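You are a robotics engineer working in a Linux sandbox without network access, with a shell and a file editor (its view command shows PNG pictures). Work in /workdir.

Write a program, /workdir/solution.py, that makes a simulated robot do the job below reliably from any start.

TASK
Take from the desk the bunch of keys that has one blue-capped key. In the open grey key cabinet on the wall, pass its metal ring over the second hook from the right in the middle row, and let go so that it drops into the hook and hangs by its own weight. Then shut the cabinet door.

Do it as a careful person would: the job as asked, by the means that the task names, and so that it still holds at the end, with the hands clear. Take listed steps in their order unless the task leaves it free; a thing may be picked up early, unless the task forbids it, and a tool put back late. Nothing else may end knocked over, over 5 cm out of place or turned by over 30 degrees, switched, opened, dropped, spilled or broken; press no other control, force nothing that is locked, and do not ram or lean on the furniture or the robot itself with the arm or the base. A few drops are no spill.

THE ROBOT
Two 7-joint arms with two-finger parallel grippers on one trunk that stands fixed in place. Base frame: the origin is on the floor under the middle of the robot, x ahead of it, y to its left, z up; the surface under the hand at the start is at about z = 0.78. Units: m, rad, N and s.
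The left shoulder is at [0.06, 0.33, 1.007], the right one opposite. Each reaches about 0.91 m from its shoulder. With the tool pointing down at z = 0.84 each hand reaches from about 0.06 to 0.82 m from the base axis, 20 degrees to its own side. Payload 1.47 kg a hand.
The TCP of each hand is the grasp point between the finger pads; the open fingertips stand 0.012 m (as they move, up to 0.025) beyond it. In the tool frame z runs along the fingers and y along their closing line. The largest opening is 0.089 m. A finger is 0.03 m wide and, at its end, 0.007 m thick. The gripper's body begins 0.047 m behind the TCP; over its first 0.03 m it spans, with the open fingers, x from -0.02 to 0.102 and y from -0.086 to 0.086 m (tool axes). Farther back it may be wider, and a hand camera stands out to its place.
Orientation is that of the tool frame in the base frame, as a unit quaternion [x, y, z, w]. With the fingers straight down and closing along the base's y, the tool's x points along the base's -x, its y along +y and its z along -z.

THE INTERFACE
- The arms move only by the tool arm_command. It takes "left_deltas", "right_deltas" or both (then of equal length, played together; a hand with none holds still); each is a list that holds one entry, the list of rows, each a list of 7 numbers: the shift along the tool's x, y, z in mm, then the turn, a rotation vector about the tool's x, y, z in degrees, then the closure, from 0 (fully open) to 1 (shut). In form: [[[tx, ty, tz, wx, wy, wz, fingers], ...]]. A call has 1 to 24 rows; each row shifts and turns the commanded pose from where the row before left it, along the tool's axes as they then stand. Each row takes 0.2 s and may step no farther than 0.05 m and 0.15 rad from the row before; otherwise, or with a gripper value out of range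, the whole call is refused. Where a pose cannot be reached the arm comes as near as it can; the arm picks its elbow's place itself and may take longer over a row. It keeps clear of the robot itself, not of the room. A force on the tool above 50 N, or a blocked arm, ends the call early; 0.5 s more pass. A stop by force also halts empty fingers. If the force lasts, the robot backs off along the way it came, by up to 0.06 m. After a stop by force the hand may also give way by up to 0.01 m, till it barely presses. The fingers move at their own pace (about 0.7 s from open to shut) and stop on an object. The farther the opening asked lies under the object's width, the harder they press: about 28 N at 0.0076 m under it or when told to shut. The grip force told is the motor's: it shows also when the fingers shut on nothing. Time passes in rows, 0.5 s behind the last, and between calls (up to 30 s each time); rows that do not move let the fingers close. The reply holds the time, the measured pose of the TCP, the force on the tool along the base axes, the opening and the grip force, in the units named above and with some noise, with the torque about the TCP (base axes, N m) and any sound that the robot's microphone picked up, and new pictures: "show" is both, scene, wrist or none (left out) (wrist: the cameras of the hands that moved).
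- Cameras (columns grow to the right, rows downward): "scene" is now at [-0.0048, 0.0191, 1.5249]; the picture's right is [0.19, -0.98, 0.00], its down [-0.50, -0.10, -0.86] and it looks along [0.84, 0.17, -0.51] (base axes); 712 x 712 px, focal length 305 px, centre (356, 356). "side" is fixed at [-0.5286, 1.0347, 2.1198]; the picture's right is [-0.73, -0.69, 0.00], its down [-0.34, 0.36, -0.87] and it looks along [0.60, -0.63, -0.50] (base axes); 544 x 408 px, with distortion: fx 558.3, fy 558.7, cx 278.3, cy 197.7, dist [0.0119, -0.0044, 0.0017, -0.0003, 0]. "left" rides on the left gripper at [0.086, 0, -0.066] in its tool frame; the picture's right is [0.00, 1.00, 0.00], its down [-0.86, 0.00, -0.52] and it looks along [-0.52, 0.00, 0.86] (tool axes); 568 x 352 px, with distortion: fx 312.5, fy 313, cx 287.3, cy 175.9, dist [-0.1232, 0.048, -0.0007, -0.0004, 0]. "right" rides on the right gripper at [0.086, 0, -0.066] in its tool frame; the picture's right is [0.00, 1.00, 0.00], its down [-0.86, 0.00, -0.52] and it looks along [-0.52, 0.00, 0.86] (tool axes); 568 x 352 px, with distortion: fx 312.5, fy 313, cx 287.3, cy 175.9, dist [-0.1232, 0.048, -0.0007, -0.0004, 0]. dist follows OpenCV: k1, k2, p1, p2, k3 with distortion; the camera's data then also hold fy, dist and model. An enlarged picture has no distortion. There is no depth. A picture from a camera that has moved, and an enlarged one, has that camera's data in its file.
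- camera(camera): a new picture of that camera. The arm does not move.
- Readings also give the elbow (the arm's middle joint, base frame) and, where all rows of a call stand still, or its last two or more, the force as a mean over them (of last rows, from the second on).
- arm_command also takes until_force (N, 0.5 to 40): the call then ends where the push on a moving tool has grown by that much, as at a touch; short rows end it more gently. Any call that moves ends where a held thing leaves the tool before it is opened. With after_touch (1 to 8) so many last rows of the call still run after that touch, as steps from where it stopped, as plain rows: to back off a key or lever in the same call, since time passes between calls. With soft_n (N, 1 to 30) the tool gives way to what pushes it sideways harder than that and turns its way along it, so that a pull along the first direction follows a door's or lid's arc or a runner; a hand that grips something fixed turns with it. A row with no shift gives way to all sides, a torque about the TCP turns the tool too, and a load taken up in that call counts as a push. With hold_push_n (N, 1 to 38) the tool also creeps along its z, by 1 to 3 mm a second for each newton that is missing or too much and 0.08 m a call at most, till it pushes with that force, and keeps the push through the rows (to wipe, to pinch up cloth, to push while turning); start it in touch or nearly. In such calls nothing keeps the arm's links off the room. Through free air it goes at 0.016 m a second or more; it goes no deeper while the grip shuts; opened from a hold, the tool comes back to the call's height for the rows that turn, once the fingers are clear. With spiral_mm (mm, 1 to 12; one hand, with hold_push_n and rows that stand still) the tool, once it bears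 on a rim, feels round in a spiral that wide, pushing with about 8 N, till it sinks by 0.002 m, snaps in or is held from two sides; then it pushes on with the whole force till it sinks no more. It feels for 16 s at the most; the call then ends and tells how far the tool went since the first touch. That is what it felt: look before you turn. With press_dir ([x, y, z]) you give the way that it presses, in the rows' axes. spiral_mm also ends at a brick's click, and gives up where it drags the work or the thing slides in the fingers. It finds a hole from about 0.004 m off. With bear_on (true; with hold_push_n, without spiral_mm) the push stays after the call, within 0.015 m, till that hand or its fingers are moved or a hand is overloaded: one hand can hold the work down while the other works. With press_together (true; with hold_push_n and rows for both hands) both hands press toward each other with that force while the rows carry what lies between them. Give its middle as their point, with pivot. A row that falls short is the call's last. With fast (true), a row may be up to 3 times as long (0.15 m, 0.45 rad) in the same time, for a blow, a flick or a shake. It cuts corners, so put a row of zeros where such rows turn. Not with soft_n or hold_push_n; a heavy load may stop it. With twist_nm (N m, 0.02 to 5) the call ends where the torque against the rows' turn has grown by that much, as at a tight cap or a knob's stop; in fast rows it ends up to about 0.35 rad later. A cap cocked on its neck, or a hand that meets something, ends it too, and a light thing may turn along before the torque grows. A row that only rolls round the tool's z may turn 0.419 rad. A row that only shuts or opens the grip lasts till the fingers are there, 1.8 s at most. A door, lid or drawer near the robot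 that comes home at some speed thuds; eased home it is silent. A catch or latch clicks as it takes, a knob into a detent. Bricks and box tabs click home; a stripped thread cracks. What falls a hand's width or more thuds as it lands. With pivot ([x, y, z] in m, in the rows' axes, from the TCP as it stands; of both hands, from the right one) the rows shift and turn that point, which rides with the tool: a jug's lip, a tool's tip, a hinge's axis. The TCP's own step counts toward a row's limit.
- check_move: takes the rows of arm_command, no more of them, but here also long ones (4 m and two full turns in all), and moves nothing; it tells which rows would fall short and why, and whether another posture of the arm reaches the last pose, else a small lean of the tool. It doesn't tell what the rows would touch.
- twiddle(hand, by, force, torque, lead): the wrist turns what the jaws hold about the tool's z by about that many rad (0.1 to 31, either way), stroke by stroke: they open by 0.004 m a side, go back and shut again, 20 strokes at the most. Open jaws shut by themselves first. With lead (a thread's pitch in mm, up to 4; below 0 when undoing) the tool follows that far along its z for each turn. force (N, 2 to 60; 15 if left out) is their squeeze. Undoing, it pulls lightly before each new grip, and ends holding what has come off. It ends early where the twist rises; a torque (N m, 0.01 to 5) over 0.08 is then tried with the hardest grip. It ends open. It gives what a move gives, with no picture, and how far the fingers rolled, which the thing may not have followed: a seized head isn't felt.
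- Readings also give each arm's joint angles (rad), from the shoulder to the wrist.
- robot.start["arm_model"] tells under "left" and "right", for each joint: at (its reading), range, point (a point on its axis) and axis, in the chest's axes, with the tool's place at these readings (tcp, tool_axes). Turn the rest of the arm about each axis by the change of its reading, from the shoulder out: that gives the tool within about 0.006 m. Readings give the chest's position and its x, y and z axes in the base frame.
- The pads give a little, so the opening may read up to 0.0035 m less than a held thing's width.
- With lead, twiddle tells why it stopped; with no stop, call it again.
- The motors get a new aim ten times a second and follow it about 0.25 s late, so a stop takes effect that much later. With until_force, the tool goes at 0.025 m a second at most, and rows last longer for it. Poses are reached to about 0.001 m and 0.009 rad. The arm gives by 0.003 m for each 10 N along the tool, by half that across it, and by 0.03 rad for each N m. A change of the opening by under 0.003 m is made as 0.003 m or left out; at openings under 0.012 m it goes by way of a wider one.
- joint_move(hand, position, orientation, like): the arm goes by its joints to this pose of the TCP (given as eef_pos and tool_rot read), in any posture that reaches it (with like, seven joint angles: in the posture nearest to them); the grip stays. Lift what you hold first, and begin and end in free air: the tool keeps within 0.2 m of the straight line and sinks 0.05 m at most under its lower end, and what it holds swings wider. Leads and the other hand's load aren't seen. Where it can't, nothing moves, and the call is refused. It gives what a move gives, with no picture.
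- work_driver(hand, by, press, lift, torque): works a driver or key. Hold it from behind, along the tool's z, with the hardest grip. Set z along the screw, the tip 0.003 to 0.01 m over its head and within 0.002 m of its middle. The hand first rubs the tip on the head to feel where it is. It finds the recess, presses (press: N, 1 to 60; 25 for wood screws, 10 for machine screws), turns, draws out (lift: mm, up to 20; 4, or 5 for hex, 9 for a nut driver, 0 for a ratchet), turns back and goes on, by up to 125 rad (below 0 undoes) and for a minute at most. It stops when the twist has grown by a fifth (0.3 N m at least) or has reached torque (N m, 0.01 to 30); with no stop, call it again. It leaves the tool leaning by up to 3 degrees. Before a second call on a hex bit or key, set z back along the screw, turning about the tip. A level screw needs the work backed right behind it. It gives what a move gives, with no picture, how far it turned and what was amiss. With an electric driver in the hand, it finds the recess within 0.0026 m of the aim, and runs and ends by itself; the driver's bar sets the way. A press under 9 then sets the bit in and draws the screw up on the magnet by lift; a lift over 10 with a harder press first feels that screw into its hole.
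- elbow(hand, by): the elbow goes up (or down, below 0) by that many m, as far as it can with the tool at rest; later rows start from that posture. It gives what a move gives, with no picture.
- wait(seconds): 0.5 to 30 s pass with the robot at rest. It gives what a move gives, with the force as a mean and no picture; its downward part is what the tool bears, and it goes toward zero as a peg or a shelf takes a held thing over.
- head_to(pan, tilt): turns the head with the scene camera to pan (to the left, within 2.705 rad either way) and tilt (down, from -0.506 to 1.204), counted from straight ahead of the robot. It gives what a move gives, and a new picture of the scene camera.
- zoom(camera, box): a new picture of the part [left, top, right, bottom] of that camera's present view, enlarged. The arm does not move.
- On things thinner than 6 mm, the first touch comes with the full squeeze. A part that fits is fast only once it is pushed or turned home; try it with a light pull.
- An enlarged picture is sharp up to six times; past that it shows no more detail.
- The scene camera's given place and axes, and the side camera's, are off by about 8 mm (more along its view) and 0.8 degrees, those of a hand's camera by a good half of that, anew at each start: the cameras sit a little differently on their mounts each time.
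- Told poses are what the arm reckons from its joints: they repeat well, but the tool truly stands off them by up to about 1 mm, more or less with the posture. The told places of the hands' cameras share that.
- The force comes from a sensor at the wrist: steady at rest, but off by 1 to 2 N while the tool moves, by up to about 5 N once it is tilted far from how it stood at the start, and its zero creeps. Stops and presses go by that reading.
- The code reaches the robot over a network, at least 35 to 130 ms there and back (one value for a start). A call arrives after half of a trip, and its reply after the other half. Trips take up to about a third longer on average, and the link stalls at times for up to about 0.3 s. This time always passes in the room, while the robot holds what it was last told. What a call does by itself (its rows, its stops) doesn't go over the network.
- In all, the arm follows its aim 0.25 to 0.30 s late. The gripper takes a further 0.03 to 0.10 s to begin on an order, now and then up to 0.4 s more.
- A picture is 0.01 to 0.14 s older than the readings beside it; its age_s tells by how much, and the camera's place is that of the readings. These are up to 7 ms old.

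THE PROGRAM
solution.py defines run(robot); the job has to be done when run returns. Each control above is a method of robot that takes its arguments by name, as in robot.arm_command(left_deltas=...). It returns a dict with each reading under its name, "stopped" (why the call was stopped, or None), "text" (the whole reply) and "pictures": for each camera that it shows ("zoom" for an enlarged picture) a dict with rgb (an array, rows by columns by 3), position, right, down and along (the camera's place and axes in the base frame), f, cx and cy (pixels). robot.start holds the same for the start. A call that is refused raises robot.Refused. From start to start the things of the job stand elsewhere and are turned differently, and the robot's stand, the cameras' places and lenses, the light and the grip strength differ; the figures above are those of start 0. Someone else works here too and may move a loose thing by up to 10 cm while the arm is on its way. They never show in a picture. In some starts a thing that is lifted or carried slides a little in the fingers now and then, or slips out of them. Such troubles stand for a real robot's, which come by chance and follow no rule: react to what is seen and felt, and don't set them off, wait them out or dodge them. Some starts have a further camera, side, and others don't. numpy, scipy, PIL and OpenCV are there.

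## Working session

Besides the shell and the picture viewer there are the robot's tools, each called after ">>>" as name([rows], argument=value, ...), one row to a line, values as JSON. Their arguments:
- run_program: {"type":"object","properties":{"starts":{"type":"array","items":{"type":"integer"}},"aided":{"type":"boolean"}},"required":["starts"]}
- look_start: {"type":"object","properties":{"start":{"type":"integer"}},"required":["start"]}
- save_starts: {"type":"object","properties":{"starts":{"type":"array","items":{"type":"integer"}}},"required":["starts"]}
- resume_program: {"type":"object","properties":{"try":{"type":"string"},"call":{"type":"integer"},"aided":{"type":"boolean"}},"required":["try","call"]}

Start 0 reads:
time: 0.0
left_eef_pos: [0.3269, 0.3307, 1.2289]
left_tool_rot: [0.0, 1.0, -0.001, 0.0]
left_contact_force: [0.0, 0.0, 0.0]
left_wrist_torque: [0.0, 0.0, 0.0]
left_width: 0.0887
left_grasp_force: 0.0
left_joint angles: [1.518, -0.897, -0.571, 1.695, -0.539, 2.183, -2.335]
left_elbow: [0.0779, 0.5329, 1.2241]
right_eef_pos: [0.3268, -0.3301, 1.2293]
right_tool_rot: [0.0, 1.0, 0.0, 0.0]
right_contact_force: [0.0, 0.0, 0.0]
right_wrist_torque: [0.0, 0.0, 0.0]
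right_width: 0.0887
right_grasp_force: 0.1
right_joint angles: [1.054, -0.702, -0.497, 1.731, -0.349, 2.025, -2.639]
right_elbow: [0.0061, -0.4759, 1.2609]
chest position: [-0.0001, -0.0001, 1.007]
chest axes: [[1.0, 0.0, 0.0], [0.0, 1.0, 0.0], [0.0, 0.0, 1.0]]
head pan, tilt: [0.194, 0.539]
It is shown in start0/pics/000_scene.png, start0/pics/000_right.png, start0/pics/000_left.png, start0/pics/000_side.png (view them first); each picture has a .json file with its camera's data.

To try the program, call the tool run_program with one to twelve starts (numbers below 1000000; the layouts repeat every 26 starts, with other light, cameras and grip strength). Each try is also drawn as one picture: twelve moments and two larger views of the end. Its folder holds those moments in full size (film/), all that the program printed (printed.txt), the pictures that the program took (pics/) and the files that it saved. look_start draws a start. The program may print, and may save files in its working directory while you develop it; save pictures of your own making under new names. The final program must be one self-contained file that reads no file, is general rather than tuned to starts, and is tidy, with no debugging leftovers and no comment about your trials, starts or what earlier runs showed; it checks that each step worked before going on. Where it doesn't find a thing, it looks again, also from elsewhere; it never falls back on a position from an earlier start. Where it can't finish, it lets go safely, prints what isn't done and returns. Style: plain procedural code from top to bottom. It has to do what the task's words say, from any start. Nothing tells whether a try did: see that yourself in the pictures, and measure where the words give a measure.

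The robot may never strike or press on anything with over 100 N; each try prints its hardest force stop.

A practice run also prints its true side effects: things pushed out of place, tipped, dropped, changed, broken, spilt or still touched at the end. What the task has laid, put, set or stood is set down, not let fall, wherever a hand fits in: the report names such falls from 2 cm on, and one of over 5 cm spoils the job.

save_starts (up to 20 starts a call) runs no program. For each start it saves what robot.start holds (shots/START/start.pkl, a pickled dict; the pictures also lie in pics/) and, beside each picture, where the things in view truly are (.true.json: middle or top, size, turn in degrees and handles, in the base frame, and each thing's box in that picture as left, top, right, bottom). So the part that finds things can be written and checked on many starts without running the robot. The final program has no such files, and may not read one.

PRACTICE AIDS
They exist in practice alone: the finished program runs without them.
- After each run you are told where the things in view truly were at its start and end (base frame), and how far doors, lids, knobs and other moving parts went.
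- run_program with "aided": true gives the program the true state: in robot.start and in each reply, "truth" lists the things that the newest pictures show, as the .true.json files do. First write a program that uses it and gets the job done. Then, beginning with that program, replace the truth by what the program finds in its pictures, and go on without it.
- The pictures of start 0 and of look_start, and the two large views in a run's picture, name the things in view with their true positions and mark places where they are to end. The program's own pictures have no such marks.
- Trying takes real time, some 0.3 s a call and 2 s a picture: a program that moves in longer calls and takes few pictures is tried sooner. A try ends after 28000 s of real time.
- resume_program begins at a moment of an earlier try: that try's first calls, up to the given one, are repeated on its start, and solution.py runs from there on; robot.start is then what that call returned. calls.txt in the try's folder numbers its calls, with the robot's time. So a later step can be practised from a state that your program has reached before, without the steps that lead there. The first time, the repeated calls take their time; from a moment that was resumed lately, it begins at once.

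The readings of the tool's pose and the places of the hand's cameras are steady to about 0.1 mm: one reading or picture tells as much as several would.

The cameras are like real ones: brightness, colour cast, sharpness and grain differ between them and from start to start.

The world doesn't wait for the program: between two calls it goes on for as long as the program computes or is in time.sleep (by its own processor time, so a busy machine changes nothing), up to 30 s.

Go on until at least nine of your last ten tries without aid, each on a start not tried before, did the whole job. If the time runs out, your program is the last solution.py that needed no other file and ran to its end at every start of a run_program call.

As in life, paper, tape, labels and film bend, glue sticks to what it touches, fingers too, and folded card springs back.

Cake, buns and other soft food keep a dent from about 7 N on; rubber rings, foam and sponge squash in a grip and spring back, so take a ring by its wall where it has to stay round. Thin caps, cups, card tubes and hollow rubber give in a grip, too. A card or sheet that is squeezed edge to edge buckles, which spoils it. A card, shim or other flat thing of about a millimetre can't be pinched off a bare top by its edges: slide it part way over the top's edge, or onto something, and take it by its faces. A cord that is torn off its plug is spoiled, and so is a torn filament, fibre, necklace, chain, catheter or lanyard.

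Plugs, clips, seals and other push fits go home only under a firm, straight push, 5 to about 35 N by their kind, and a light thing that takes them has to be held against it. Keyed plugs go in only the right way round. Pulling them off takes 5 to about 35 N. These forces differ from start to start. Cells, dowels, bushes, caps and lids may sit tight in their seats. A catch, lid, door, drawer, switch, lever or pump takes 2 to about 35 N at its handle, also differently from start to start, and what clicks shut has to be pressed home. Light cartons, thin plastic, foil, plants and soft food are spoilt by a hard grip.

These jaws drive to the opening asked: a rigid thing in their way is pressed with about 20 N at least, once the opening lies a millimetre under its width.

```bash
cd /workdir; ls -laR . | head -50; cat start0/pics/*.json | head -150; nproc; free -g; python3 -c "import cv2, scipy, numpy; print(cv2.__version__, scipy.__version__, numpy.__version__)"
```

```text
.:
total 16
drwxr-xr-x  4 agent agent 4096 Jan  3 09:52 .
drwxr-xr-x 22 root  root  4096 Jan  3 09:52 ..
drwxr-xr-x  2 agent agent 4096 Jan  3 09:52 pics
drwxr-xr-x  3 agent agent 4096 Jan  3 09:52 start0

./pics:
total 8
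drwxr-xr-x 2 agent agent 4096 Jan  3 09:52 .
drwxr-xr-x 4 agent agent 4096 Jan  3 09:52 ..

./start0:
total 12
drwxr-xr-x 3 agent agent 4096 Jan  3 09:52 .
drwxr-xr-x 4 agent agent 4096 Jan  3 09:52 ..
drwxr-xr-x 2 agent agent 4096 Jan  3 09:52 pics

./start0/pics:
total 1616
drwxr-xr-x 2 agent agent   4096 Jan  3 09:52 .
drwxr-xr-x 3 agent agent   4096 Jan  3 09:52 ..
-rw-r--r-- 1 agent agent    274 Jan  1  1970 000_left.json
-rw-r--r-- 1 agent agent 267298 Jan  1  1970 000_left.png
-rw-r--r-- 1 agent agent    269 Jan  1  1970 000_right.json
-rw-r--r-- 1 agent agent 260486 Jan  1  1970 000_right.png
-rw-r--r-- 1 agent agent    198 Jan  1  1970 000_scene.json
-rw-r--r-- 1 agent agent 776033 Jan  1  1970 000_scene.png
-rw-r--r-- 1 agent agent    279 Jan  1  1970 000_side.json
-rw-r--r-- 1 agent agent 317764 Jan  1  1970 000_side.png
{"position": [0.2399, 0.331, 1.2957], "right": [0.0005, 1.0, 0.0001], "down": [0.8563, -0.0004, 0.5165], "along": [0.5165, -0.0002, -0.8563], "f": 312.5, "cx": 287.3, "cy": 175.9, "fy": 313.0, "dist": [-0.1232, 0.048, -0.0007, -0.0004, 0], "model": "radial", "age_s": 0.036}{"position": [0.2417, -0.3305, 1.2953], "right": [-0.0, 1.0, 0.0003], "down": [0.8558, -0.0, 0.5173], "along": [0.5173, 0.0002, -0.8558], "f": 312.5, "cx": 287.3, "cy": 175.9, "fy": 313.0, "dist": [-0.1232, 0.048, -0.0007, -0.0004, 0], "model": "radial", "age_s": 0.02}{"position": [-0.0048, 0.0191, 1.5249], "right": [0.1927, -0.9813, 0.0], "down": [-0.5034, -0.0989, -0.8584], "along": [0.8423, 0.1654, -0.513], "f": 304.7, "cx": 356.0, "cy": 356.0, "age_s": 0.035}{"position": [-0.5286, 1.0347, 2.1198], "right": [-0.7258, -0.6879, 0.0], "down": [-0.3437, 0.3626, -0.8662], "along": [0.5959, -0.6287, -0.4996], "f": 558.3, "cx": 278.3, "cy": 197.7, "fy": 558.7, "dist": [0.0119, -0.0044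, 0.0017, -0.0003, 0], "model": "radial", "age_s": 0.095}2
               total        used        free      shared  buff/cache   available
Mem:               3           0           3           0           0           3
Swap:              0           0           0
4.12.0 1.16.1 2.3.5
```

View /workdir/start0/pics/000_scene.png

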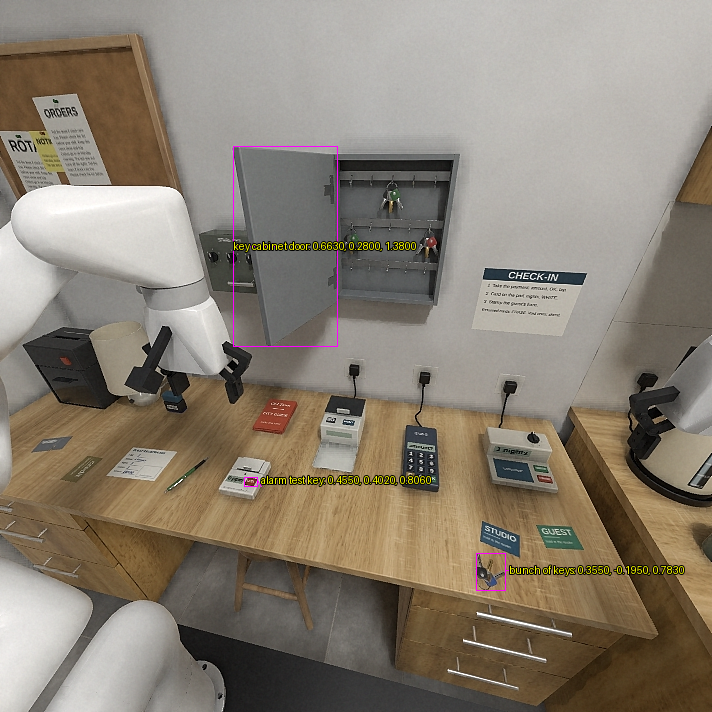

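View /workdir/start0/pics/000_right.png

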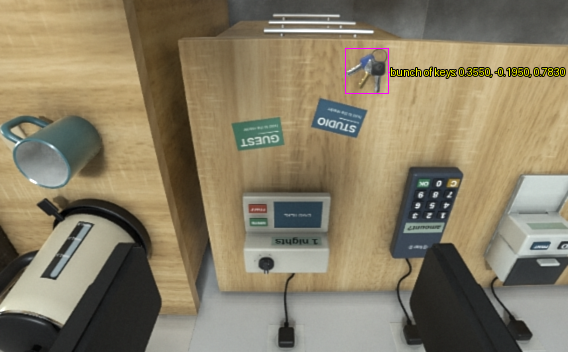

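View /workdir/start0/pics/000_left.png

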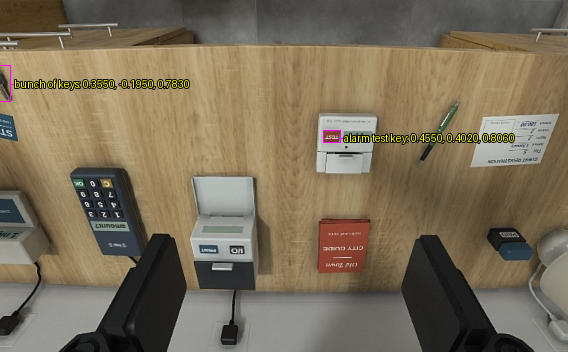

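View /workdir/start0/pics/000_side.png

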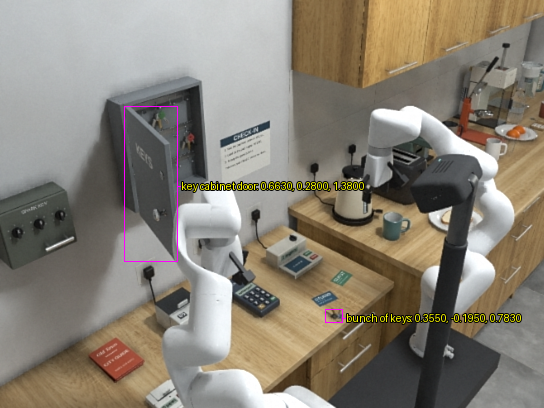

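>>> save_starts(starts=[0,1,2,3,4,5,6,7,8,9,10,11,12])

```text
shots/0: start.pkl, pics/000_scene.true.json, pics/000_right.true.json, pics/000_left.true.json, pics/000_side.true.json
shots/1: start.pkl, pics/000_scene.true.json, pics/000_right.true.json, pics/000_left.true.json, pics/000_side.true.json
shots/2: start.pkl, pics/000_scene.true.json, pics/000_right.true.json, pics/000_left.true.json, pics/000_side.true.json
shots/3: start.pkl, pics/000_scene.true.json, pics/000_right.true.json, pics/000_left.true.json, pics/000_side.true.json
shots/4: start.pkl, pics/000_scene.true.json, pics/000_right.true.json, pics/000_left.true.json, pics/000_side.true.json
shots/5: start.pkl, pics/000_scene.true.json, pics/000_right.true.json, pics/000_left.true.json, pics/000_side.true.json
shots/6: start.pkl, pics/000_scene.true.json, pics/000_right.true.json, pics/000_left.true.json, pics/000_side.true.json
shots/7: start.pkl, pics/000_scene.true.json, pics/000_right.true.json, pics/000_left.true.json, pics/000_side.true.json
shots/8: start.pkl, pics/000_scene.true.json, pics/000_right.true.json, pics/000_left.true.json, pics/000_side.true.json
shots/9: start.pkl, pics/000_scene.true.json, pics/000_right.true.json, pics/000_left.true.json, pics/000_side.true.json
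shots/10: start.pkl, pics/000_scene.true.json, pics/000_right.true.json, pics/000_left.true.json, pics/000_side.true.json
shots/11: start.pkl, pics/000_scene.true.json, pics/000_right.true.json, pics/000_left.true.json, pics/000_side.true.json
shots/12: start.pkl, pics/000_scene.true.json, pics/000_right.true.json, pics/000_left.true.json, pics/000_side.true.json
```

```bash
cd /workdir; ls -R shots | head -40; cat shots/0/pics/*scene.true.json
```

```text
shots:
0
1
10
11
12
2
3
4
5
6
7
8
9

shots/0:
pics
start.pkl

shots/0/pics:
000_left.json
000_left.png
000_left.true.json
000_right.json
000_right.png
000_right.true.json
000_scene.json
000_scene.png
000_scene.true.json
000_side.json
000_side.png
000_side.true.json

shots/1:
pics
start.pkl

shots/1/pics:
000_left.json
000_left.png
{"time_s": 0.0, "things": [{"name": "bunch of keys", "centre": [0.355, -0.195, 0.783], "size": [0.07, 0.064, 0.007], "yaw": -29.0, "tilt": 0, "foot_top_z": [0.78, 0.787], "box": [476, 553, 505, 590]}, {"name": "middle fourth key hook", "top": [0.866, 0.047, 1.388], "size": [0.006, 0.009], "yaw": -90.0}, {"name": "key cabinet door", "centre": [0.663, 0.28, 1.38], "handles": [[0.572, 0.338, 1.344]], "moves": "turns", "axis": [0.0, 0.0, -1.0], "pivot": [0.81, 0.249, 1.38], "now": 105.0, "shut_open": [0.0, 105.0], "box": [233, 146, 337, 346]}, {"name": "alarm test key", "centre": [0.455, 0.402, 0.806], "handles": [[0.455, 0.402, 0.808]], "moves": "slides", "axis": [0.0, 0.0, -1.0], "now": -0.0, "shut_open": [0.0, 0.002], "box": [244, 477, 257, 486]}]}
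```

```bash
cd /workdir; cat > show_truth.py <<'E'
import json,sys,glob,pickle
for s in sorted(int(p.split('/')[1]) for p in glob.glob('shots/*')):
    seen={}
    for f in glob.glob(f'shots/{s}/pics/*.true.json'):
        for t in json.load(open(f))['things']:
            seen.setdefault(t['name'],t)
    st=pickle.load(open(f'shots/{s}/start.pkl','rb'))
    print('---',s, list(st['pictures'].keys()), st['left_eef_pos'],st['right_eef_pos'], st.get('head pan, tilt'), st.get('chest position'))
    for n,t in seen.items():
        print('  ',{k:v for k,v in t.items() if k not in('box',)})
E
python3 show_truth.py; python3 -c "
import pickle
st=pickle.load(open('/workdir/shots/0/start.pkl','rb'))
for k,v in st.items():
    if k!='pictures': print(k,':',v)
print({k:(v if k!='rgb' else v.shape) for k,v in st['pictures']['left'].items()})
"
```

```text
--- 0 ['scene', 'right', 'left', 'side'] [0.3269, 0.3307, 1.2289] [0.3268, -0.3301, 1.2293] [0.194, 0.539] [-0.0001, -0.0001, 1.007]
   {'name': 'bunch of keys', 'centre': [0.355, -0.195, 0.783], 'size': [0.07, 0.064, 0.007], 'yaw': -29.0, 'tilt': 0, 'foot_top_z': [0.78, 0.787]}
   {'name': 'middle fourth key hook', 'top': [0.866, 0.047, 1.388], 'size': [0.006, 0.009], 'yaw': -90.0}
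   {'name': 'key cabinet door', 'centre': [0.663, 0.28, 1.38], 'handles': [[0.572, 0.338, 1.344]], 'moves': 'turns', 'axis': [0.0, 0.0, -1.0], 'pivot': [0.81, 0.249, 1.38], 'now': 105.0, 'shut_open': [0.0, 105.0]}
   {'name': 'alarm test key', 'centre': [0.455, 0.402, 0.806], 'handles': [[0.455, 0.402, 0.808]], 'moves': 'slides', 'axis': [0.0, 0.0, -1.0], 'now': -0.0, 'shut_open': [0.0, 0.002]}
--- 1 ['scene', 'right', 'left', 'side'] [0.3268, 0.3298, 1.2304] [0.3268, -0.3297, 1.229] [0.124, 0.562] [0.0, 0.0002, 1.007]
   {'name': 'bunch of keys', 'centre': [0.289, -0.099, 0.783], 'size': [0.07, 0.064, 0.007], 'yaw': -39.0, 'tilt': 0, 'foot_top_z': [0.78, 0.787]}
   {'name': 'middle fourth key hook', 'top': [0.766, -0.053, 1.388], 'size': [0.006, 0.009], 'yaw': -90.0}
   {'name': 'key cabinet door', 'centre': [0.563, 0.18, 1.38], 'handles': [[0.472, 0.238, 1.344]], 'moves': 'turns', 'axis': [0.0, 0.0, -1.0], 'pivot': [0.71, 0.149, 1.38], 'now': 105.0, 'shut_open': [0.0, 105.0]}
   {'name': 'right code wheel', 'centre': [0.713, 0.39, 1.308], 'handles': [[0.708, 0.39, 1.308]], 'moves': 'turns', 'axis': [1.0, 0.0, 0.0], 'pivot': [0.72, 0.39, 1.308], 'now': 0.0, 'shut_open': [0.0, 300.0]}
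   {'name': 'middle code wheel', 'centre': [0.713, 0.45, 1.308], 'handles': [[0.708, 0.45, 1.308]], 'moves': 'turns', 'axis': [1.0, 0.0, 0.0], 'pivot': [0.72, 0.45, 1.308], 'now': 0.0, 'shut_open': [0.0, 300.0]}
   {'name': 'key safe door', 'centre': [0.723, 0.449, 1.283], 'handles': [[0.687, 0.42, 1.24]], 'moves': 'turns', 'axis': [0.0, 0.0, -1.0], 'pivot': [0.722, 0.545, 1.2], 'now': 0.0, 'shut_open': [0.0, 110.0]}
   {'name': 'alarm test key', 'centre': [0.355, 0.302, 0.806], 'handles': [[0.355, 0.302, 0.808]], 'moves': 'slides', 'axis': [0.0, 0.0, -1.0], 'now': -0.0, 'shut_open': [0.0, 0.002]}
   {'name': 'alarm battery flap', 'centre': [0.407, 0.33, 0.805], 'handles': [[0.392, 0.33, 0.812]], 'moves': 'turns', 'axis': [0.0, 1.0, 0.0], 'pivot': [0.431, 0.33, 0.804], 'now': -0.0, 'shut_open': [0.0, 110.0]}
   {'name': 'left code wheel', 'centre': [0.713, 0.51, 1.308], 'handles': [[0.708, 0.51, 1.308]], 'moves': 'turns', 'axis': [1.0, 0.0, 0.0], 'pivot': [0.72, 0.51, 1.308], 'now': 0.0, 'shut_open': [0.0, 300.0]}
   {'name': 'carbon monoxide alarm', 'centre': [0.375, 0.33, 0.792], 'size': [0.1, 0.11, 0.024], 'yaw': -90.0, 'tilt': 0, 'foot_top_z': [0.78, 0.804]}
   {'name': 'alkaline battery', 'centre': [0.399, 0.328, 0.791], 'size': [0.05, 0.014, 0.014], 'yaw': -90.0, 'tilt': 0, 'foot_top_z': [0.784, 0.798]}
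   {'name': 'key card', 'centre': [0.34, -0.34, 0.781], 'size': [0.086, 0.054, 0.001], 'yaw': -104.0, 'tilt': 0, 'foot_top_z': [0.78, 0.781]}
--- 2 ['scene', 'right', 'left', 'side'] [0.3271, 0.3302, 1.229] [0.3268, -0.3296, 1.2295] [0.183, 0.562] [-0.0002, -0.0001, 1.0069]
   {'name': 'bunch of keys', 'centre': [0.261, -0.058, 0.783], 'size': [0.07, 0.064, 0.007], 'yaw': -83.0, 'tilt': 0, 'foot_top_z': [0.78, 0.787]}
   {'name': 'middle fourth key hook', 'top': [0.766, -0.053, 1.388], 'size': [0.006, 0.009], 'yaw': -90.0}
   {'name': 'key cabinet door', 'centre': [0.563, 0.18, 1.38], 'handles': [[0.472, 0.238, 1.344]], 'moves': 'turns', 'axis': [0.0, 0.0, -1.0], 'pivot': [0.71, 0.149, 1.38], 'now': 105.0, 'shut_open': [0.0, 105.0]}
   {'name': 'right code wheel', 'centre': [0.713, 0.39, 1.308], 'handles': [[0.708, 0.39, 1.308]], 'moves': 'turns', 'axis': [1.0, 0.0, 0.0], 'pivot': [0.72, 0.39, 1.308], 'now': 0.0, 'shut_open': [0.0, 300.0]}
   {'name': 'middle code wheel', 'centre': [0.713, 0.45, 1.308], 'handles': [[0.708, 0.45, 1.308]], 'moves': 'turns', 'axis': [1.0, 0.0, 0.0], 'pivot': [0.72, 0.45, 1.308], 'now': 0.0, 'shut_open': [0.0, 300.0]}
   {'name': 'key safe door', 'centre': [0.723, 0.449, 1.283], 'handles': [[0.687, 0.42, 1.24]], 'moves': 'turns', 'axis': [0.0, 0.0, -1.0], 'pivot': [0.722, 0.545, 1.2], 'now': 0.0, 'shut_open': [0.0, 110.0]}
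   {'name': 'alarm test key', 'centre': [0.355, 0.302, 0.806], 'handles': [[0.355, 0.302, 0.808]], 'moves': 'slides', 'axis': [0.0, 0.0, -1.0], 'now': -0.0, 'shut_open': [0.0, 0.002]}
   {'name': 'alarm battery flap', 'centre': [0.407, 0.33, 0.805], 'handles': [[0.392, 0.33, 0.812]], 'moves': 'turns', 'axis': [0.0, 1.0, 0.0], 'pivot': [0.431, 0.33, 0.804], 'now': -0.0, 'shut_open': [0.0, 110.0]}
   {'name': 'left code wheel', 'centre': [0.713, 0.51, 1.308], 'handles': [[0.708, 0.51, 1.308]], 'moves': 'turns', 'axis': [1.0, 0.0, 0.0], 'pivot': [0.72, 0.51, 1.308], 'now': 0.0, 'shut_open': [0.0, 300.0]}
   {'name': 'carbon monoxide alarm', 'centre': [0.375, 0.33, 0.792], 'size': [0.1, 0.11, 0.024], 'yaw': -90.0, 'tilt': 0, 'foot_top_z': [0.78, 0.804]}
   {'name': 'alkaline battery', 'centre': [0.399, 0.328, 0.791], 'size': [0.05, 0.014, 0.014], 'yaw': -90.0, 'tilt': 0, 'foot_top_z': [0.784, 0.798]}
   {'name': 'key card', 'centre': [0.34, -0.34, 0.781], 'size': [0.086, 0.054, 0.001], 'yaw': -104.0, 'tilt': 0, 'foot_top_z': [0.78, 0.781]}
--- 3 ['scene', 'right', 'left', 'side'] [0.3275, 0.3305, 1.2296] [0.327, -0.3301, 1.229] [0.222, 0.508] [0.0001, -0.0001, 1.007]
   {'name': 'bunch of keys', 'centre': [0.371, 0.006, 0.783], 'size': [0.07, 0.064, 0.007], 'yaw': 103.0, 'tilt': 0, 'foot_top_z': [0.78, 0.787]}
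   {'name': 'middle fourth key hook', 'top': [0.816, -0.003, 1.388], 'size': [0.006, 0.009], 'yaw': -90.0}
   {'name': 'key cabinet door', 'centre': [0.613, 0.23, 1.38], 'handles': [[0.522, 0.288, 1.344]], 'moves': 'turns', 'axis': [0.0, 0.0, -1.0], 'pivot': [0.76, 0.199, 1.38], 'now': 105.0, 'shut_open': [0.0, 105.0]}
   {'name': 'alarm test key', 'centre': [0.405, 0.352, 0.806], 'handles': [[0.405, 0.352, 0.808]], 'moves': 'slides', 'axis': [0.0, 0.0, -1.0], 'now': -0.0, 'shut_open': [0.0, 0.002]}
   {'name': 'alarm battery flap', 'centre': [0.457, 0.38, 0.805], 'handles': [[0.442, 0.38, 0.812]], 'moves': 'turns', 'axis': [0.0, 1.0, 0.0], 'pivot': [0.481, 0.38, 0.804], 'now': -0.0, 'shut_open': [0.0, 110.0]}
--- 4 ['scene', 'right', 'left', 'side'] [0.3271, 0.3303, 1.2293] [0.3269, -0.3301, 1.2295] [0.211, 0.581] [-0.0, 0.0001, 1.0069]
   {'name': 'bunch of keys', 'centre': [0.254, -0.012, 0.783], 'size': [0.07, 0.064, 0.007], 'yaw': -122.0, 'tilt': 0, 'foot_top_z': [0.78, 0.787]}
   {'name': 'middle fourth key hook', 'top': [0.766, -0.003, 1.388], 'size': [0.006, 0.009], 'yaw': -90.0}
   {'name': 'key cabinet door', 'centre': [0.563, 0.23, 1.38], 'handles': [[0.472, 0.288, 1.344]], 'moves': 'turns', 'axis': [0.0, 0.0, -1.0], 'pivot': [0.71, 0.199, 1.38], 'now': 105.0, 'shut_open': [0.0, 105.0]}
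   {'name': 'right code wheel', 'centre': [0.713, 0.44, 1.308], 'handles': [[0.708, 0.44, 1.308]], 'moves': 'turns', 'axis': [1.0, 0.0, 0.0], 'pivot': [0.72, 0.44, 1.308], 'now': 0.0, 'shut_open': [0.0, 300.0]}
   {'name': 'alarm test key', 'centre': [0.355, 0.352, 0.806], 'handles': [[0.355, 0.352, 0.808]], 'moves': 'slides', 'axis': [0.0, 0.0, -1.0], 'now': -0.0, 'shut_open': [0.0, 0.002]}
   {'name': 'middle code wheel', 'centre': [0.713, 0.5, 1.308], 'handles': [[0.708, 0.5, 1.308]], 'moves': 'turns', 'axis': [1.0, 0.0, 0.0], 'pivot': [0.72, 0.5, 1.308], 'now': 0.0, 'shut_open': [0.0, 300.0]}
   {'name': 'key safe door', 'centre': [0.723, 0.499, 1.283], 'handles': [[0.687, 0.47, 1.24]], 'moves': 'turns', 'axis': [0.0, 0.0, -1.0], 'pivot': [0.722, 0.595, 1.2], 'now': 0.0, 'shut_open': [0.0, 110.0]}
   {'name': 'alarm battery flap', 'centre': [0.407, 0.38, 0.805], 'handles': [[0.392, 0.38, 0.812]], 'moves': 'turns', 'axis': [0.0, 1.0, 0.0], 'pivot': [0.431, 0.38, 0.804], 'now': -0.0, 'shut_open': [0.0, 110.0]}
   {'name': 'carbon monoxide alarm', 'centre': [0.375, 0.38, 0.792], 'size': [0.1, 0.11, 0.024], 'yaw': -90.0, 'tilt': 0, 'foot_top_z': [0.78, 0.804]}
   {'name': 'alkaline battery', 'centre': [0.399, 0.378, 0.791], 'size': [0.05, 0.014, 0.014], 'yaw': -90.0, 'tilt': 0, 'foot_top_z': [0.784, 0.798]}
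--- 5 ['scene', 'right', 'left', 'side'] [0.3273, 0.3305, 1.2294] [0.3269, -0.3299, 1.2291] [0.243, 0.569] [0.0002, 0.0, 1.0071]
   {'name': 'bunch of keys', 'centre': [0.311, -0.211, 0.783], 'size': [0.07, 0.064, 0.007], 'yaw': 104.0, 'tilt': 0, 'foot_top_z': [0.78, 0.787]}
   {'name': 'middle fourth key hook', 'top': [0.816, 0.047, 1.388], 'size': [0.006, 0.009], 'yaw': -90.0}
   {'name': 'key cabinet door', 'centre': [0.613, 0.28, 1.38], 'handles': [[0.522, 0.338, 1.344]], 'moves': 'turns', 'axis': [0.0, 0.0, -1.0], 'pivot': [0.76, 0.249, 1.38], 'now': 105.0, 'shut_open': [0.0, 105.0]}
   {'name': 'alarm test key', 'centre': [0.405, 0.402, 0.806], 'handles': [[0.405, 0.402, 0.808]], 'moves': 'slides', 'axis': [0.0, 0.0, -1.0], 'now': -0.0, 'shut_open': [0.0, 0.002]}
--- 6 ['scene', 'right', 'left', 'side'] [0.3271, 0.3301, 1.2295] [0.3266, -0.3298, 1.2299] [0.358, 0.517] [0.0, -0.0, 1.007]
   {'name': 'bunch of keys', 'centre': [0.369, 0.032, 0.783], 'size': [0.07, 0.064, 0.007], 'yaw': 19.0, 'tilt': 0, 'foot_top_z': [0.78, 0.787]}
   {'name': 'middle fourth key hook', 'top': [0.816, 0.047, 1.388], 'size': [0.006, 0.009], 'yaw': -90.0}
   {'name': 'key cabinet door', 'centre': [0.613, 0.28, 1.38], 'handles': [[0.522, 0.338, 1.344]], 'moves': 'turns', 'axis': [0.0, 0.0, -1.0], 'pivot': [0.76, 0.249, 1.38], 'now': 105.0, 'shut_open': [0.0, 105.0]}
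   {'name': 'alarm test key', 'centre': [0.405, 0.402, 0.806], 'handles': [[0.405, 0.402, 0.808]], 'moves': 'slides', 'axis': [0.0, 0.0, -1.0], 'now': -0.0, 'shut_open': [0.0, 0.002]}
--- 7 ['scene', 'right', 'left', 'side'] [0.3268, 0.3303, 1.2292] [0.3269, -0.3301, 1.2296] [0.171, 0.564] [0.0001, 0.0001, 1.007]
   {'name': 'bunch of keys', 'centre': [0.298, -0.085, 0.783], 'size': [0.07, 0.064, 0.007], 'yaw': -179.0, 'tilt': 0, 'foot_top_z': [0.78, 0.787]}
   {'name': 'middle fourth key hook', 'top': [0.816, -0.103, 1.388], 'size': [0.006, 0.009], 'yaw': -90.0}
   {'name': 'key cabinet door', 'centre': [0.613, 0.13, 1.38], 'handles': [[0.522, 0.188, 1.344]], 'moves': 'turns', 'axis': [0.0, 0.0, -1.0], 'pivot': [0.76, 0.099, 1.38], 'now': 105.0, 'shut_open': [0.0, 105.0]}
   {'name': 'alarm test key', 'centre': [0.405, 0.252, 0.806], 'handles': [[0.405, 0.252, 0.808]], 'moves': 'slides', 'axis': [0.0, 0.0, -1.0], 'now': -0.0, 'shut_open': [0.0, 0.002]}
   {'name': 'right code wheel', 'centre': [0.763, 0.34, 1.308], 'handles': [[0.758, 0.34, 1.308]], 'moves': 'turns', 'axis': [1.0, 0.0, 0.0], 'pivot': [0.77, 0.34, 1.308], 'now': 0.0, 'shut_open': [0.0, 300.0]}
   {'name': 'alarm battery flap', 'centre': [0.457, 0.28, 0.805], 'handles': [[0.442, 0.28, 0.812]], 'moves': 'turns', 'axis': [0.0, 1.0, 0.0], 'pivot': [0.481, 0.28, 0.804], 'now': -0.0, 'shut_open': [0.0, 110.0]}
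   {'name': 'middle code wheel', 'centre': [0.763, 0.4, 1.308], 'handles': [[0.758, 0.4, 1.308]], 'moves': 'turns', 'axis': [1.0, 0.0, 0.0], 'pivot': [0.77, 0.4, 1.308], 'now': 0.0, 'shut_open': [0.0, 300.0]}
--- 8 ['scene', 'right', 'left', 'side'] [0.3271, 0.3304, 1.2296] [0.3272, -0.3299, 1.2294] [0.126, 0.539] [-0.0001, 0.0, 1.0069]
   {'name': 'bunch of keys', 'centre': [0.343, 0.015, 0.783], 'size': [0.07, 0.064, 0.007], 'yaw': 148.0, 'tilt': 0, 'foot_top_z': [0.78, 0.787]}
   {'name': 'middle fourth key hook', 'top': [0.766, -0.053, 1.388], 'size': [0.006, 0.009], 'yaw': -90.0}
   {'name': 'key cabinet door', 'centre': [0.563, 0.18, 1.38], 'handles': [[0.472, 0.238, 1.344]], 'moves': 'turns', 'axis': [0.0, 0.0, -1.0], 'pivot': [0.71, 0.149, 1.38], 'now': 105.0, 'shut_open': [0.0, 105.0]}
   {'name': 'right code wheel', 'centre': [0.713, 0.39, 1.308], 'handles': [[0.708, 0.39, 1.308]], 'moves': 'turns', 'axis': [1.0, 0.0, 0.0], 'pivot': [0.72, 0.39, 1.308], 'now': 0.0, 'shut_open': [0.0, 300.0]}
   {'name': 'middle code wheel', 'centre': [0.713, 0.45, 1.308], 'handles': [[0.708, 0.45, 1.308]], 'moves': 'turns', 'axis': [1.0, 0.0, 0.0], 'pivot': [0.72, 0.45, 1.308], 'now': 0.0, 'shut_open': [0.0, 300.0]}
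   {'name': 'key safe door', 'centre': [0.723, 0.449, 1.283], 'handles': [[0.687, 0.42, 1.24]], 'moves': 'turns', 'axis': [0.0, 0.0, -1.0], 'pivot': [0.722, 0.545, 1.2], 'now': 0.0, 'shut_open': [0.0, 110.0]}
   {'name': 'alarm test key', 'centre': [0.355, 0.302, 0.806], 'handles': [[0.355, 0.302, 0.808]], 'moves': 'slides', 'axis': [0.0, 0.0, -1.0], 'now': -0.0, 'shut_open': [0.0, 0.002]}
   {'name': 'alarm battery flap', 'centre': [0.407, 0.33, 0.805], 'handles': [[0.392, 0.33, 0.812]], 'moves': 'turns', 'axis': [0.0, 1.0, 0.0], 'pivot': [0.431, 0.33, 0.804], 'now': -0.0, 'shut_open': [0.0, 110.0]}
   {'name': 'left code wheel', 'centre': [0.713, 0.51, 1.308], 'handles': [[0.708, 0.51, 1.308]], 'moves': 'turns', 'axis': [1.0, 0.0, 0.0], 'pivot': [0.72, 0.51, 1.308], 'now': 0.0, 'shut_open': [0.0, 300.0]}
   {'name': 'carbon monoxide alarm', 'centre': [0.375, 0.33, 0.792], 'size': [0.1, 0.11, 0.024], 'yaw': -90.0, 'tilt': 0, 'foot_top_z': [0.78, 0.804]}
   {'name': 'alkaline battery', 'centre': [0.399, 0.328, 0.791], 'size': [0.05, 0.014, 0.014], 'yaw': -90.0, 'tilt': 0, 'foot_top_z': [0.784, 0.798]}
   {'name': 'key card', 'centre': [0.34, -0.34, 0.781], 'size': [0.086, 0.054, 0.001], 'yaw': -104.0, 'tilt': 0, 'foot_top_z': [0.78, 0.781]}
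--- 9 ['scene', 'right', 'left', 'side'] [0.3276, 0.3306, 1.2296] [0.327, -0.3302, 1.2294] [0.188, 0.529] [0.0001, 0.0002, 1.007]
   {'name': 'bunch of keys', 'centre': [0.373, -0.129, 0.783], 'size': [0.07, 0.064, 0.007], 'yaw': 107.0, 'tilt': 0, 'foot_top_z': [0.78, 0.787]}
   {'name': 'middle fourth key hook', 'top': [0.766, -0.053, 1.388], 'size': [0.006, 0.009], 'yaw': -90.0}
   {'name': 'key cabinet door', 'centre': [0.563, 0.18, 1.38], 'handles': [[0.472, 0.238, 1.344]], 'moves': 'turns', 'axis': [0.0, 0.0, -1.0], 'pivot': [0.71, 0.149, 1.38], 'now': 105.0, 'shut_open': [0.0, 105.0]}
   {'name': 'right code wheel', 'centre': [0.713, 0.39, 1.308], 'handles': [[0.708, 0.39, 1.308]], 'moves': 'turns', 'axis': [1.0, 0.0, 0.0], 'pivot': [0.72, 0.39, 1.308], 'now': 0.0, 'shut_open': [0.0, 300.0]}
   {'name': 'middle code wheel', 'centre': [0.713, 0.45, 1.308], 'handles': [[0.708, 0.45, 1.308]], 'moves': 'turns', 'axis': [1.0, 0.0, 0.0], 'pivot': [0.72, 0.45, 1.308], 'now': 0.0, 'shut_open': [0.0, 300.0]}
   {'name': 'key safe door', 'centre': [0.723, 0.449, 1.283], 'handles': [[0.687, 0.42, 1.24]], 'moves': 'turns', 'axis': [0.0, 0.0, -1.0], 'pivot': [0.722, 0.545, 1.2], 'now': 0.0, 'shut_open': [0.0, 110.0]}
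   {'name': 'alarm test key', 'centre': [0.355, 0.302, 0.806], 'handles': [[0.355, 0.302, 0.808]], 'moves': 'slides', 'axis': [0.0, 0.0, -1.0], 'now': -0.0, 'shut_open': [0.0, 0.002]}
   {'name': 'alarm battery flap', 'centre': [0.407, 0.33, 0.805], 'handles': [[0.392, 0.33, 0.812]], 'moves': 'turns', 'axis': [0.0, 1.0, 0.0], 'pivot': [0.431, 0.33, 0.804], 'now': -0.0, 'shut_open': [0.0, 110.0]}
   {'name': 'left code wheel', 'centre': [0.713, 0.51, 1.308], 'handles': [[0.708, 0.51, 1.308]], 'moves': 'turns', 'axis': [1.0, 0.0, 0.0], 'pivot': [0.72, 0.51, 1.308], 'now': 0.0, 'shut_open': [0.0, 300.0]}
   {'name': 'carbon monoxide alarm', 'centre': [0.375, 0.33, 0.792], 'size': [0.1, 0.11, 0.024], 'yaw': -90.0, 'tilt': 0, 'foot_top_z': [0.78, 0.804]}
   {'name': 'alkaline battery', 'centre': [0.399, 0.328, 0.791], 'size': [0.05, 0.014, 0.014], 'yaw': -90.0, 'tilt': 0, 'foot_top_z': [0.784, 0.798]}
   {'name': 'key card', 'centre': [0.34, -0.34, 0.781], 'size': [0.086, 0.054, 0.001], 'yaw': -104.0, 'tilt': 0, 'foot_top_z': [0.78, 0.781]}
--- 10 ['scene', 'right', 'left', 'side'] [0.3269, 0.3305, 1.2295] [0.327, -0.3301, 1.2294] [0.157, 0.518] [-0.0001, 0.0002, 1.007]
   {'name': 'bunch of keys', 'centre': [0.369, -0.194, 0.783], 'size': [0.07, 0.064, 0.007], 'yaw': 160.0, 'tilt': 0, 'foot_top_z': [0.78, 0.787]}
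   {'name': 'middle fourth key hook', 'top': [0.766, -0.153, 1.388], 'size': [0.006, 0.009], 'yaw': -90.0}
   {'name': 'key cabinet door', 'centre': [0.563, 0.08, 1.38], 'handles': [[0.472, 0.138, 1.344]], 'moves': 'turns', 'axis': [0.0, 0.0, -1.0], 'pivot': [0.71, 0.049, 1.38], 'now': 105.0, 'shut_open': [0.0, 105.0]}
   {'name': 'middle code wheel', 'centre': [0.713, 0.35, 1.308], 'handles': [[0.708, 0.35, 1.308]], 'moves': 'turns', 'axis': [1.0, 0.0, 0.0], 'pivot': [0.72, 0.35, 1.308], 'now': 0.0, 'shut_open': [0.0, 300.0]}
   {'name': 'right code wheel', 'centre': [0.713, 0.29, 1.308], 'handles': [[0.708, 0.29, 1.308]], 'moves': 'turns', 'axis': [1.0, 0.0, 0.0], 'pivot': [0.72, 0.29, 1.308], 'now': 0.0, 'shut_open': [0.0, 300.0]}
   {'name': 'key safe door', 'centre': [0.723, 0.349, 1.283], 'handles': [[0.687, 0.32, 1.24]], 'moves': 'turns', 'axis': [0.0, 0.0, -1.0], 'pivot': [0.722, 0.445, 1.2], 'now': 0.0, 'shut_open': [0.0, 110.0]}
   {'name': 'left code wheel', 'centre': [0.713, 0.41, 1.308], 'handles': [[0.708, 0.41, 1.308]], 'moves': 'turns', 'axis': [1.0, 0.0, 0.0], 'pivot': [0.72, 0.41, 1.308], 'now': 0.0, 'shut_open': [0.0, 300.0]}
   {'name': 'terminal OK key', 'centre': [0.449, -0.279, 0.816], 'handles': [[0.449, -0.279, 0.818]], 'moves': 'slides', 'axis': [0.0, 0.0, -1.0], 'now': -0.0, 'shut_open': [0.0, 0.002]}
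   {'name': 'terminal 0 key', 'centre': [0.449, -0.25, 0.816], 'handles': [[0.449, -0.25, 0.818]], 'moves': 'slides', 'axis': [0.0, 0.0, -1.0], 'now': -0.0, 'shut_open': [0.0, 0.002]}
   {'name': 'terminal 9 key', 'centre': [0.474, -0.279, 0.816], 'handles': [[0.474, -0.279, 0.818]], 'moves': 'slides', 'axis': [0.0, 0.0, -1.0], 'now': -0.0, 'shut_open': [0.0, 0.002]}
   {'name': 'alarm battery flap', 'centre': [0.407, 0.23, 0.805], 'handles': [[0.392, 0.23, 0.812]], 'moves': 'turns', 'axis': [0.0, 1.0, 0.0], 'pivot': [0.431, 0.23, 0.804], 'now': -0.0, 'shut_open': [0.0, 110.0]}
   {'name': 'alarm test key', 'centre': [0.355, 0.202, 0.806], 'handles': [[0.355, 0.202, 0.808]], 'moves': 'slides', 'axis': [0.0, 0.0, -1.0], 'now': -0.0, 'shut_open': [0.0, 0.002]}
   {'name': 'terminal C key', 'centre': [0.449, -0.221, 0.816], 'handles': [[0.449, -0.221, 0.818]], 'moves': 'slides', 'axis': [0.0, 0.0, -1.0], 'now': -0.0, 'shut_open': [0.0, 0.002]}
   {'name': 'terminal 8 key', 'centre': [0.474, -0.25, 0.816], 'handles': [[0.474, -0.25, 0.818]], 'moves': 'slides', 'axis': [0.0, 0.0, -1.0], 'now': -0.0, 'shut_open': [0.0, 0.002]}
--- 11 ['scene', 'right', 'left', 'side'] [0.3271, 0.3304, 1.2294] [0.3273, -0.3304, 1.229] [0.042, 0.482] [-0.0, 0.0001, 1.0069]
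   {'name': 'bunch of keys', 'centre': [0.387, -0.125, 0.783], 'size': [0.07, 0.064, 0.007], 'yaw': 72.0, 'tilt': 0, 'foot_top_z': [0.78, 0.787]}
   {'name': 'middle fourth key hook', 'top': [0.766, -0.153, 1.388], 'size': [0.006, 0.009], 'yaw': -90.0}
   {'name': 'key cabinet door', 'centre': [0.563, 0.08, 1.38], 'handles': [[0.472, 0.138, 1.344]], 'moves': 'turns', 'axis': [0.0, 0.0, -1.0], 'pivot': [0.71, 0.049, 1.38], 'now': 105.0, 'shut_open': [0.0, 105.0]}
   {'name': 'middle code wheel', 'centre': [0.713, 0.35, 1.308], 'handles': [[0.708, 0.35, 1.308]], 'moves': 'turns', 'axis': [1.0, 0.0, 0.0], 'pivot': [0.72, 0.35, 1.308], 'now': 0.0, 'shut_open': [0.0, 300.0]}
   {'name': 'right code wheel', 'centre': [0.713, 0.29, 1.308], 'handles': [[0.708, 0.29, 1.308]], 'moves': 'turns', 'axis': [1.0, 0.0, 0.0], 'pivot': [0.72, 0.29, 1.308], 'now': 0.0, 'shut_open': [0.0, 300.0]}
   {'name': 'key safe door', 'centre': [0.723, 0.349, 1.283], 'handles': [[0.687, 0.32, 1.24]], 'moves': 'turns', 'axis': [0.0, 0.0, -1.0], 'pivot': [0.722, 0.445, 1.2], 'now': 0.0, 'shut_open': [0.0, 110.0]}
   {'name': 'left code wheel', 'centre': [0.713, 0.41, 1.308], 'handles': [[0.708, 0.41, 1.308]], 'moves': 'turns', 'axis': [1.0, 0.0, 0.0], 'pivot': [0.72, 0.41, 1.308], 'now': 0.0, 'shut_open': [0.0, 300.0]}
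   {'name': 'terminal OK key', 'centre': [0.449, -0.279, 0.816], 'handles': [[0.449, -0.279, 0.818]], 'moves': 'slides', 'axis': [0.0, 0.0, -1.0], 'now': -0.0, 'shut_open': [0.0, 0.002]}
   {'name': 'terminal 0 key', 'centre': [0.449, -0.25, 0.816], 'handles': [[0.449, -0.25, 0.818]], 'moves': 'slides', 'axis': [0.0, 0.0, -1.0], 'now': -0.0, 'shut_open': [0.0, 0.002]}
   {'name': 'terminal 9 key', 'centre': [0.474, -0.279, 0.816], 'handles': [[0.474, -0.279, 0.818]], 'moves': 'slides', 'axis': [0.0, 0.0, -1.0], 'now': -0.0, 'shut_open': [0.0, 0.002]}
   {'name': 'alarm battery flap', 'centre': [0.407, 0.23, 0.805], 'handles': [[0.392, 0.23, 0.812]], 'moves': 'turns', 'axis': [0.0, 1.0, 0.0], 'pivot': [0.431, 0.23, 0.804], 'now': -0.0, 'shut_open': [0.0, 110.0]}
   {'name': 'alarm test key', 'centre': [0.355, 0.202, 0.806], 'handles': [[0.355, 0.202, 0.808]], 'moves': 'slides', 'axis': [0.0, 0.0, -1.0], 'now': -0.0, 'shut_open': [0.0, 0.002]}
   {'name': 'terminal C key', 'centre': [0.449, -0.221, 0.816], 'handles': [[0.449, -0.221, 0.818]], 'moves': 'slides', 'axis': [0.0, 0.0, -1.0], 'now': -0.0, 'shut_open': [0.0, 0.002]}
   {'name': 'terminal 8 key', 'centre': [0.474, -0.25, 0.816], 'handles': [[0.474, -0.25, 0.818]], 'moves': 'slides', 'axis': [0.0, 0.0, -1.0], 'now': -0.0, 'shut_open': [0.0, 0.002]}
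--- 12 ['scene', 'right', 'left', 'side'] [0.3267, 0.3312, 1.2295] [0.3273, -0.3301, 1.2292] [0.232, 0.543] [-0.0001, 0.0001, 1.0071]
   {'name': 'bunch of keys', 'centre': [0.286, 0.033, 0.783], 'size': [0.07, 0.064, 0.007], 'yaw': -60.0, 'tilt': 0, 'foot_top_z': [0.78, 0.787]}
   {'name': 'middle fourth key hook', 'top': [0.766, -0.053, 1.388], 'size': [0.006, 0.009], 'yaw': -90.0}
   {'name': 'key cabinet door', 'centre': [0.563, 0.18, 1.38], 'handles': [[0.472, 0.238, 1.344]], 'moves': 'turns', 'axis': [0.0, 0.0, -1.0], 'pivot': [0.71, 0.149, 1.38], 'now': 105.0, 'shut_open': [0.0, 105.0]}
   {'name': 'right code wheel', 'centre': [0.713, 0.39, 1.308], 'handles': [[0.708, 0.39, 1.308]], 'moves': 'turns', 'axis': [1.0, 0.0, 0.0], 'pivot': [0.72, 0.39, 1.308], 'now': 0.0, 'shut_open': [0.0, 300.0]}
   {'name': 'middle code wheel', 'centre': [0.713, 0.45, 1.308], 'handles': [[0.708, 0.45, 1.308]], 'moves': 'turns', 'axis': [1.0, 0.0, 0.0], 'pivot': [0.72, 0.45, 1.308], 'now': 0.0, 'shut_open': [0.0, 300.0]}
   {'name': 'key safe door', 'centre': [0.723, 0.449, 1.283], 'handles': [[0.687, 0.42, 1.24]], 'moves': 'turns', 'axis': [0.0, 0.0, -1.0], 'pivot': [0.722, 0.545, 1.2], 'now': 0.0, 'shut_open': [0.0, 110.0]}
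   {'name': 'alarm test key', 'centre': [0.355, 0.302, 0.806], 'handles': [[0.355, 0.302, 0.808]], 'moves': 'slides', 'axis': [0.0, 0.0, -1.0], 'now': -0.0, 'shut_open': [0.0, 0.002]}
   {'name': 'alarm battery flap', 'centre': [0.407, 0.33, 0.805], 'handles': [[0.392, 0.33, 0.812]], 'moves': 'turns', 'axis': [0.0, 1.0, 0.0], 'pivot': [0.431, 0.33, 0.804], 'now': -0.0, 'shut_open': [0.0, 110.0]}
   {'name': 'left code wheel', 'centre': [0.713, 0.51, 1.308], 'handles': [[0.708, 0.51, 1.308]], 'moves': 'turns', 'axis': [1.0, 0.0, 0.0], 'pivot': [0.72, 0.51, 1.308], 'now': 0.0, 'shut_open': [0.0, 300.0]}
   {'name': 'carbon monoxide alarm', 'centre': [0.375, 0.33, 0.792], 'size': [0.1, 0.11, 0.024], 'yaw': -90.0, 'tilt': 0, 'foot_top_z': [0.78, 0.804]}
   {'name': 'alkaline battery', 'centre': [0.399, 0.328, 0.791], 'size': [0.05, 0.014, 0.014], 'yaw': -90.0, 'tilt': 0, 'foot_top_z': [0.784, 0.798]}
   {'name': 'key card', 'centre': [0.34, -0.34, 0.781], 'size': [0.086, 0.054, 0.001], 'yaw': -104.0, 'tilt': 0, 'foot_top_z': [0.78, 0.781]}
stopped : None
text : time: 0.0
left_eef_pos: [0.3269, 0.3307, 1.2289]
left_tool_rot: [0.0, 1.0, -0.001, 0.0]
left_contact_force: [0.0, 0.0, 0.0]
left_wrist_torque: [0.0, 0.0, 0.0]
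left_width: 0.0887
left_grasp_force: 0.0
left_joint angles: [1.518, -0.897, -0.571, 1.695, -0.539, 2.183, -2.335]
left_elbow: [0.0779, 0.5329, 1.2241]
right_eef_pos: [0.3268, -0.3301, 1.2293]
right_tool_rot: [0.0, 1.0, 0.0, 0.0]
right_contact_force: [0.0, 0.0, 0.0]
right_wrist_torque: [0.0, 0.0, 0.0]
right_width: 0.0887
right_grasp_force: 0.1
right_joint angles: [1.054, -0.702, -0.497, 1.731, -0.349, 2.025, -2.639]
right_elbow: [0.0061, -0.4759, 1.2609]
chest position: [-0.0001, -0.0001, 1.007]
chest axes: [[1.0, 0.0, 0.0], [0.0, 1.0, 0.0], [0.0, 0.0, 1.0]]
head pan, tilt: [0.194, 0.539]
time : 0.0
left_eef_pos : [0.3269, 0.3307, 1.2289]
left_tool_rot : [0.0, 1.0, -0.001, 0.0]
left_contact_force : [0.0, 0.0, 0.0]
left_wrist_torque : [0.0, 0.0, 0.0]
left_width : 0.0887
left_grasp_force : 0.0
left_joint angles : [1.518, -0.897, -0.571, 1.695, -0.539, 2.183, -2.335]
left_elbow : [0.0779, 0.5329, 1.2241]
right_eef_pos : [0.3268, -0.3301, 1.2293]
right_tool_rot : [0.0, 1.0, 0.0, 0.0]
right_contact_force : [0.0, 0.0, 0.0]
right_wrist_torque : [0.0, 0.0, 0.0]
right_width : 0.0887
right_grasp_force : 0.1
right_joint angles : [1.054, -0.702, -0.497, 1.731, -0.349, 2.025, -2.639]
right_elbow : [0.0061, -0.4759, 1.2609]
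chest position : [-0.0001, -0.0001, 1.007]
chest axes : [[1.0, 0.0, 0.0], [0.0, 1.0, 0.0], [0.0, 0.0, 1.0]]
head pan, tilt : [0.194, 0.539]
arm_model : {'left': {'at': [1.51896, -0.89692, -0.57055, 1.69524, -0.54018, 2.18323, -2.3356], 'range': [[-3.05433, 3.05433], [-2.02458, 2.05949], [-3.05433, 3.05433], [-0.05236, 3.15905], [-3.05433, 3.05433], [-1.65806, 3.10669], [-3.05433, 3.05433]], 'point': [[0.06, 0.33, 0.0], [0.06, 0.33, 0.0], [0.0481, 0.5586, 0.1828], [0.0779, 0.5326, 0.2174], [0.2745, 0.3859, 0.4687], [0.2745, 0.3859, 0.4687], [0.327, 0.3309, 0.3717]], 'axis': [[0.0, 0.0, -1.0], [0.9987, 0.0518, 0.0], [0.0405, -0.7804, -0.624], [0.823, 0.3801, -0.422], [-0.5672, 0.5895, -0.5751], [0.7214, 0.6925, -0.0015], [0.0009, 0.0013, 1.0]], 'slides': [False, False, False, False, False, False, False], 'tcp': [0.3269, 0.3307, 0.2219], 'tool_axes': [[-1.0, -0.0001, 0.0009], [-0.0001, 1.0, -0.0013], [-0.0009, -0.0013, -1.0]]}, 'right': {'at': [1.05366, -0.70092, -0.49707, 1.73049, -0.34976, 2.02458, -2.63946], 'range': [[-3.05433, 3.05433], [-2.02458, 2.05949], [-3.05433, 3.05433], [-0.05236, 3.15905], [-3.05433, 3.05433], [-1.65806, 3.10669], [-3.05433, 3.05433]], 'point': [[0.06, -0.33, 0.0], [0.06, -0.33, 0.0], [-0.0334, -0.4943, 0.2239], [0.0058, -0.476, 0.2537], [0.2604, -0.3663, 0.4692], [0.2604, -0.3663, 0.4692], [0.327, -0.3298, 0.3722]], 'axis': [[0.0, 0.0, 1.0], [-0.8692, 0.4944, 0.0], [-0.3189, -0.5606, 0.7642], [-0.5839, 0.7513, 0.3075], [0.7878, 0.4329, 0.4382], [-0.4814, 0.8765, -0.0005], [0.0, -0.0005, -1.0]], 'slides': [False, False, False, False, False, False, False], 'tcp': [0.327, -0.3299, 0.2224], 'tool_axes': [[-1.0, -0.0001, 0.0], [-0.0001, 1.0, -0.0005], [0.0, -0.0005, -1.0]]}}
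{'position': array([0.2399, 0.331 , 1.2957]), 'right': array([5.e-04, 1.e+00, 1.e-04]), 'down': array([ 8.563e-01, -4.000e-04,  5.165e-01]), 'along': array([ 5.165e-01, -2.000e-04, -8.563e-01]), 'f': 312.5, 'cx': 287.3, 'cy': 175.9, 'fy': 313.0, 'dist': array([-0.1232,  0.048 , -0.0007, -0.0004,  0.    ]), 'model': 'radial', 'age_s': 0.036, 'rgb': (352, 568, 3)}
```

```bash
cd /workdir; mkdir -p v; python3 -c "
import cv2,numpy as np
ims=[cv2.imread(f'shots/{s}/pics/000_scene.png') for s in range(1,13)]
for k in range(2):
    g=np.vstack([np.hstack(ims[k*6+r*3:k*6+r*3+3]) for r in range(2)])
    cv2.imwrite(f'v/m{k}.jpg',g,[cv2.IMWRITE_JPEG_QUALITY,92])
"
```

```text
(no output)
```

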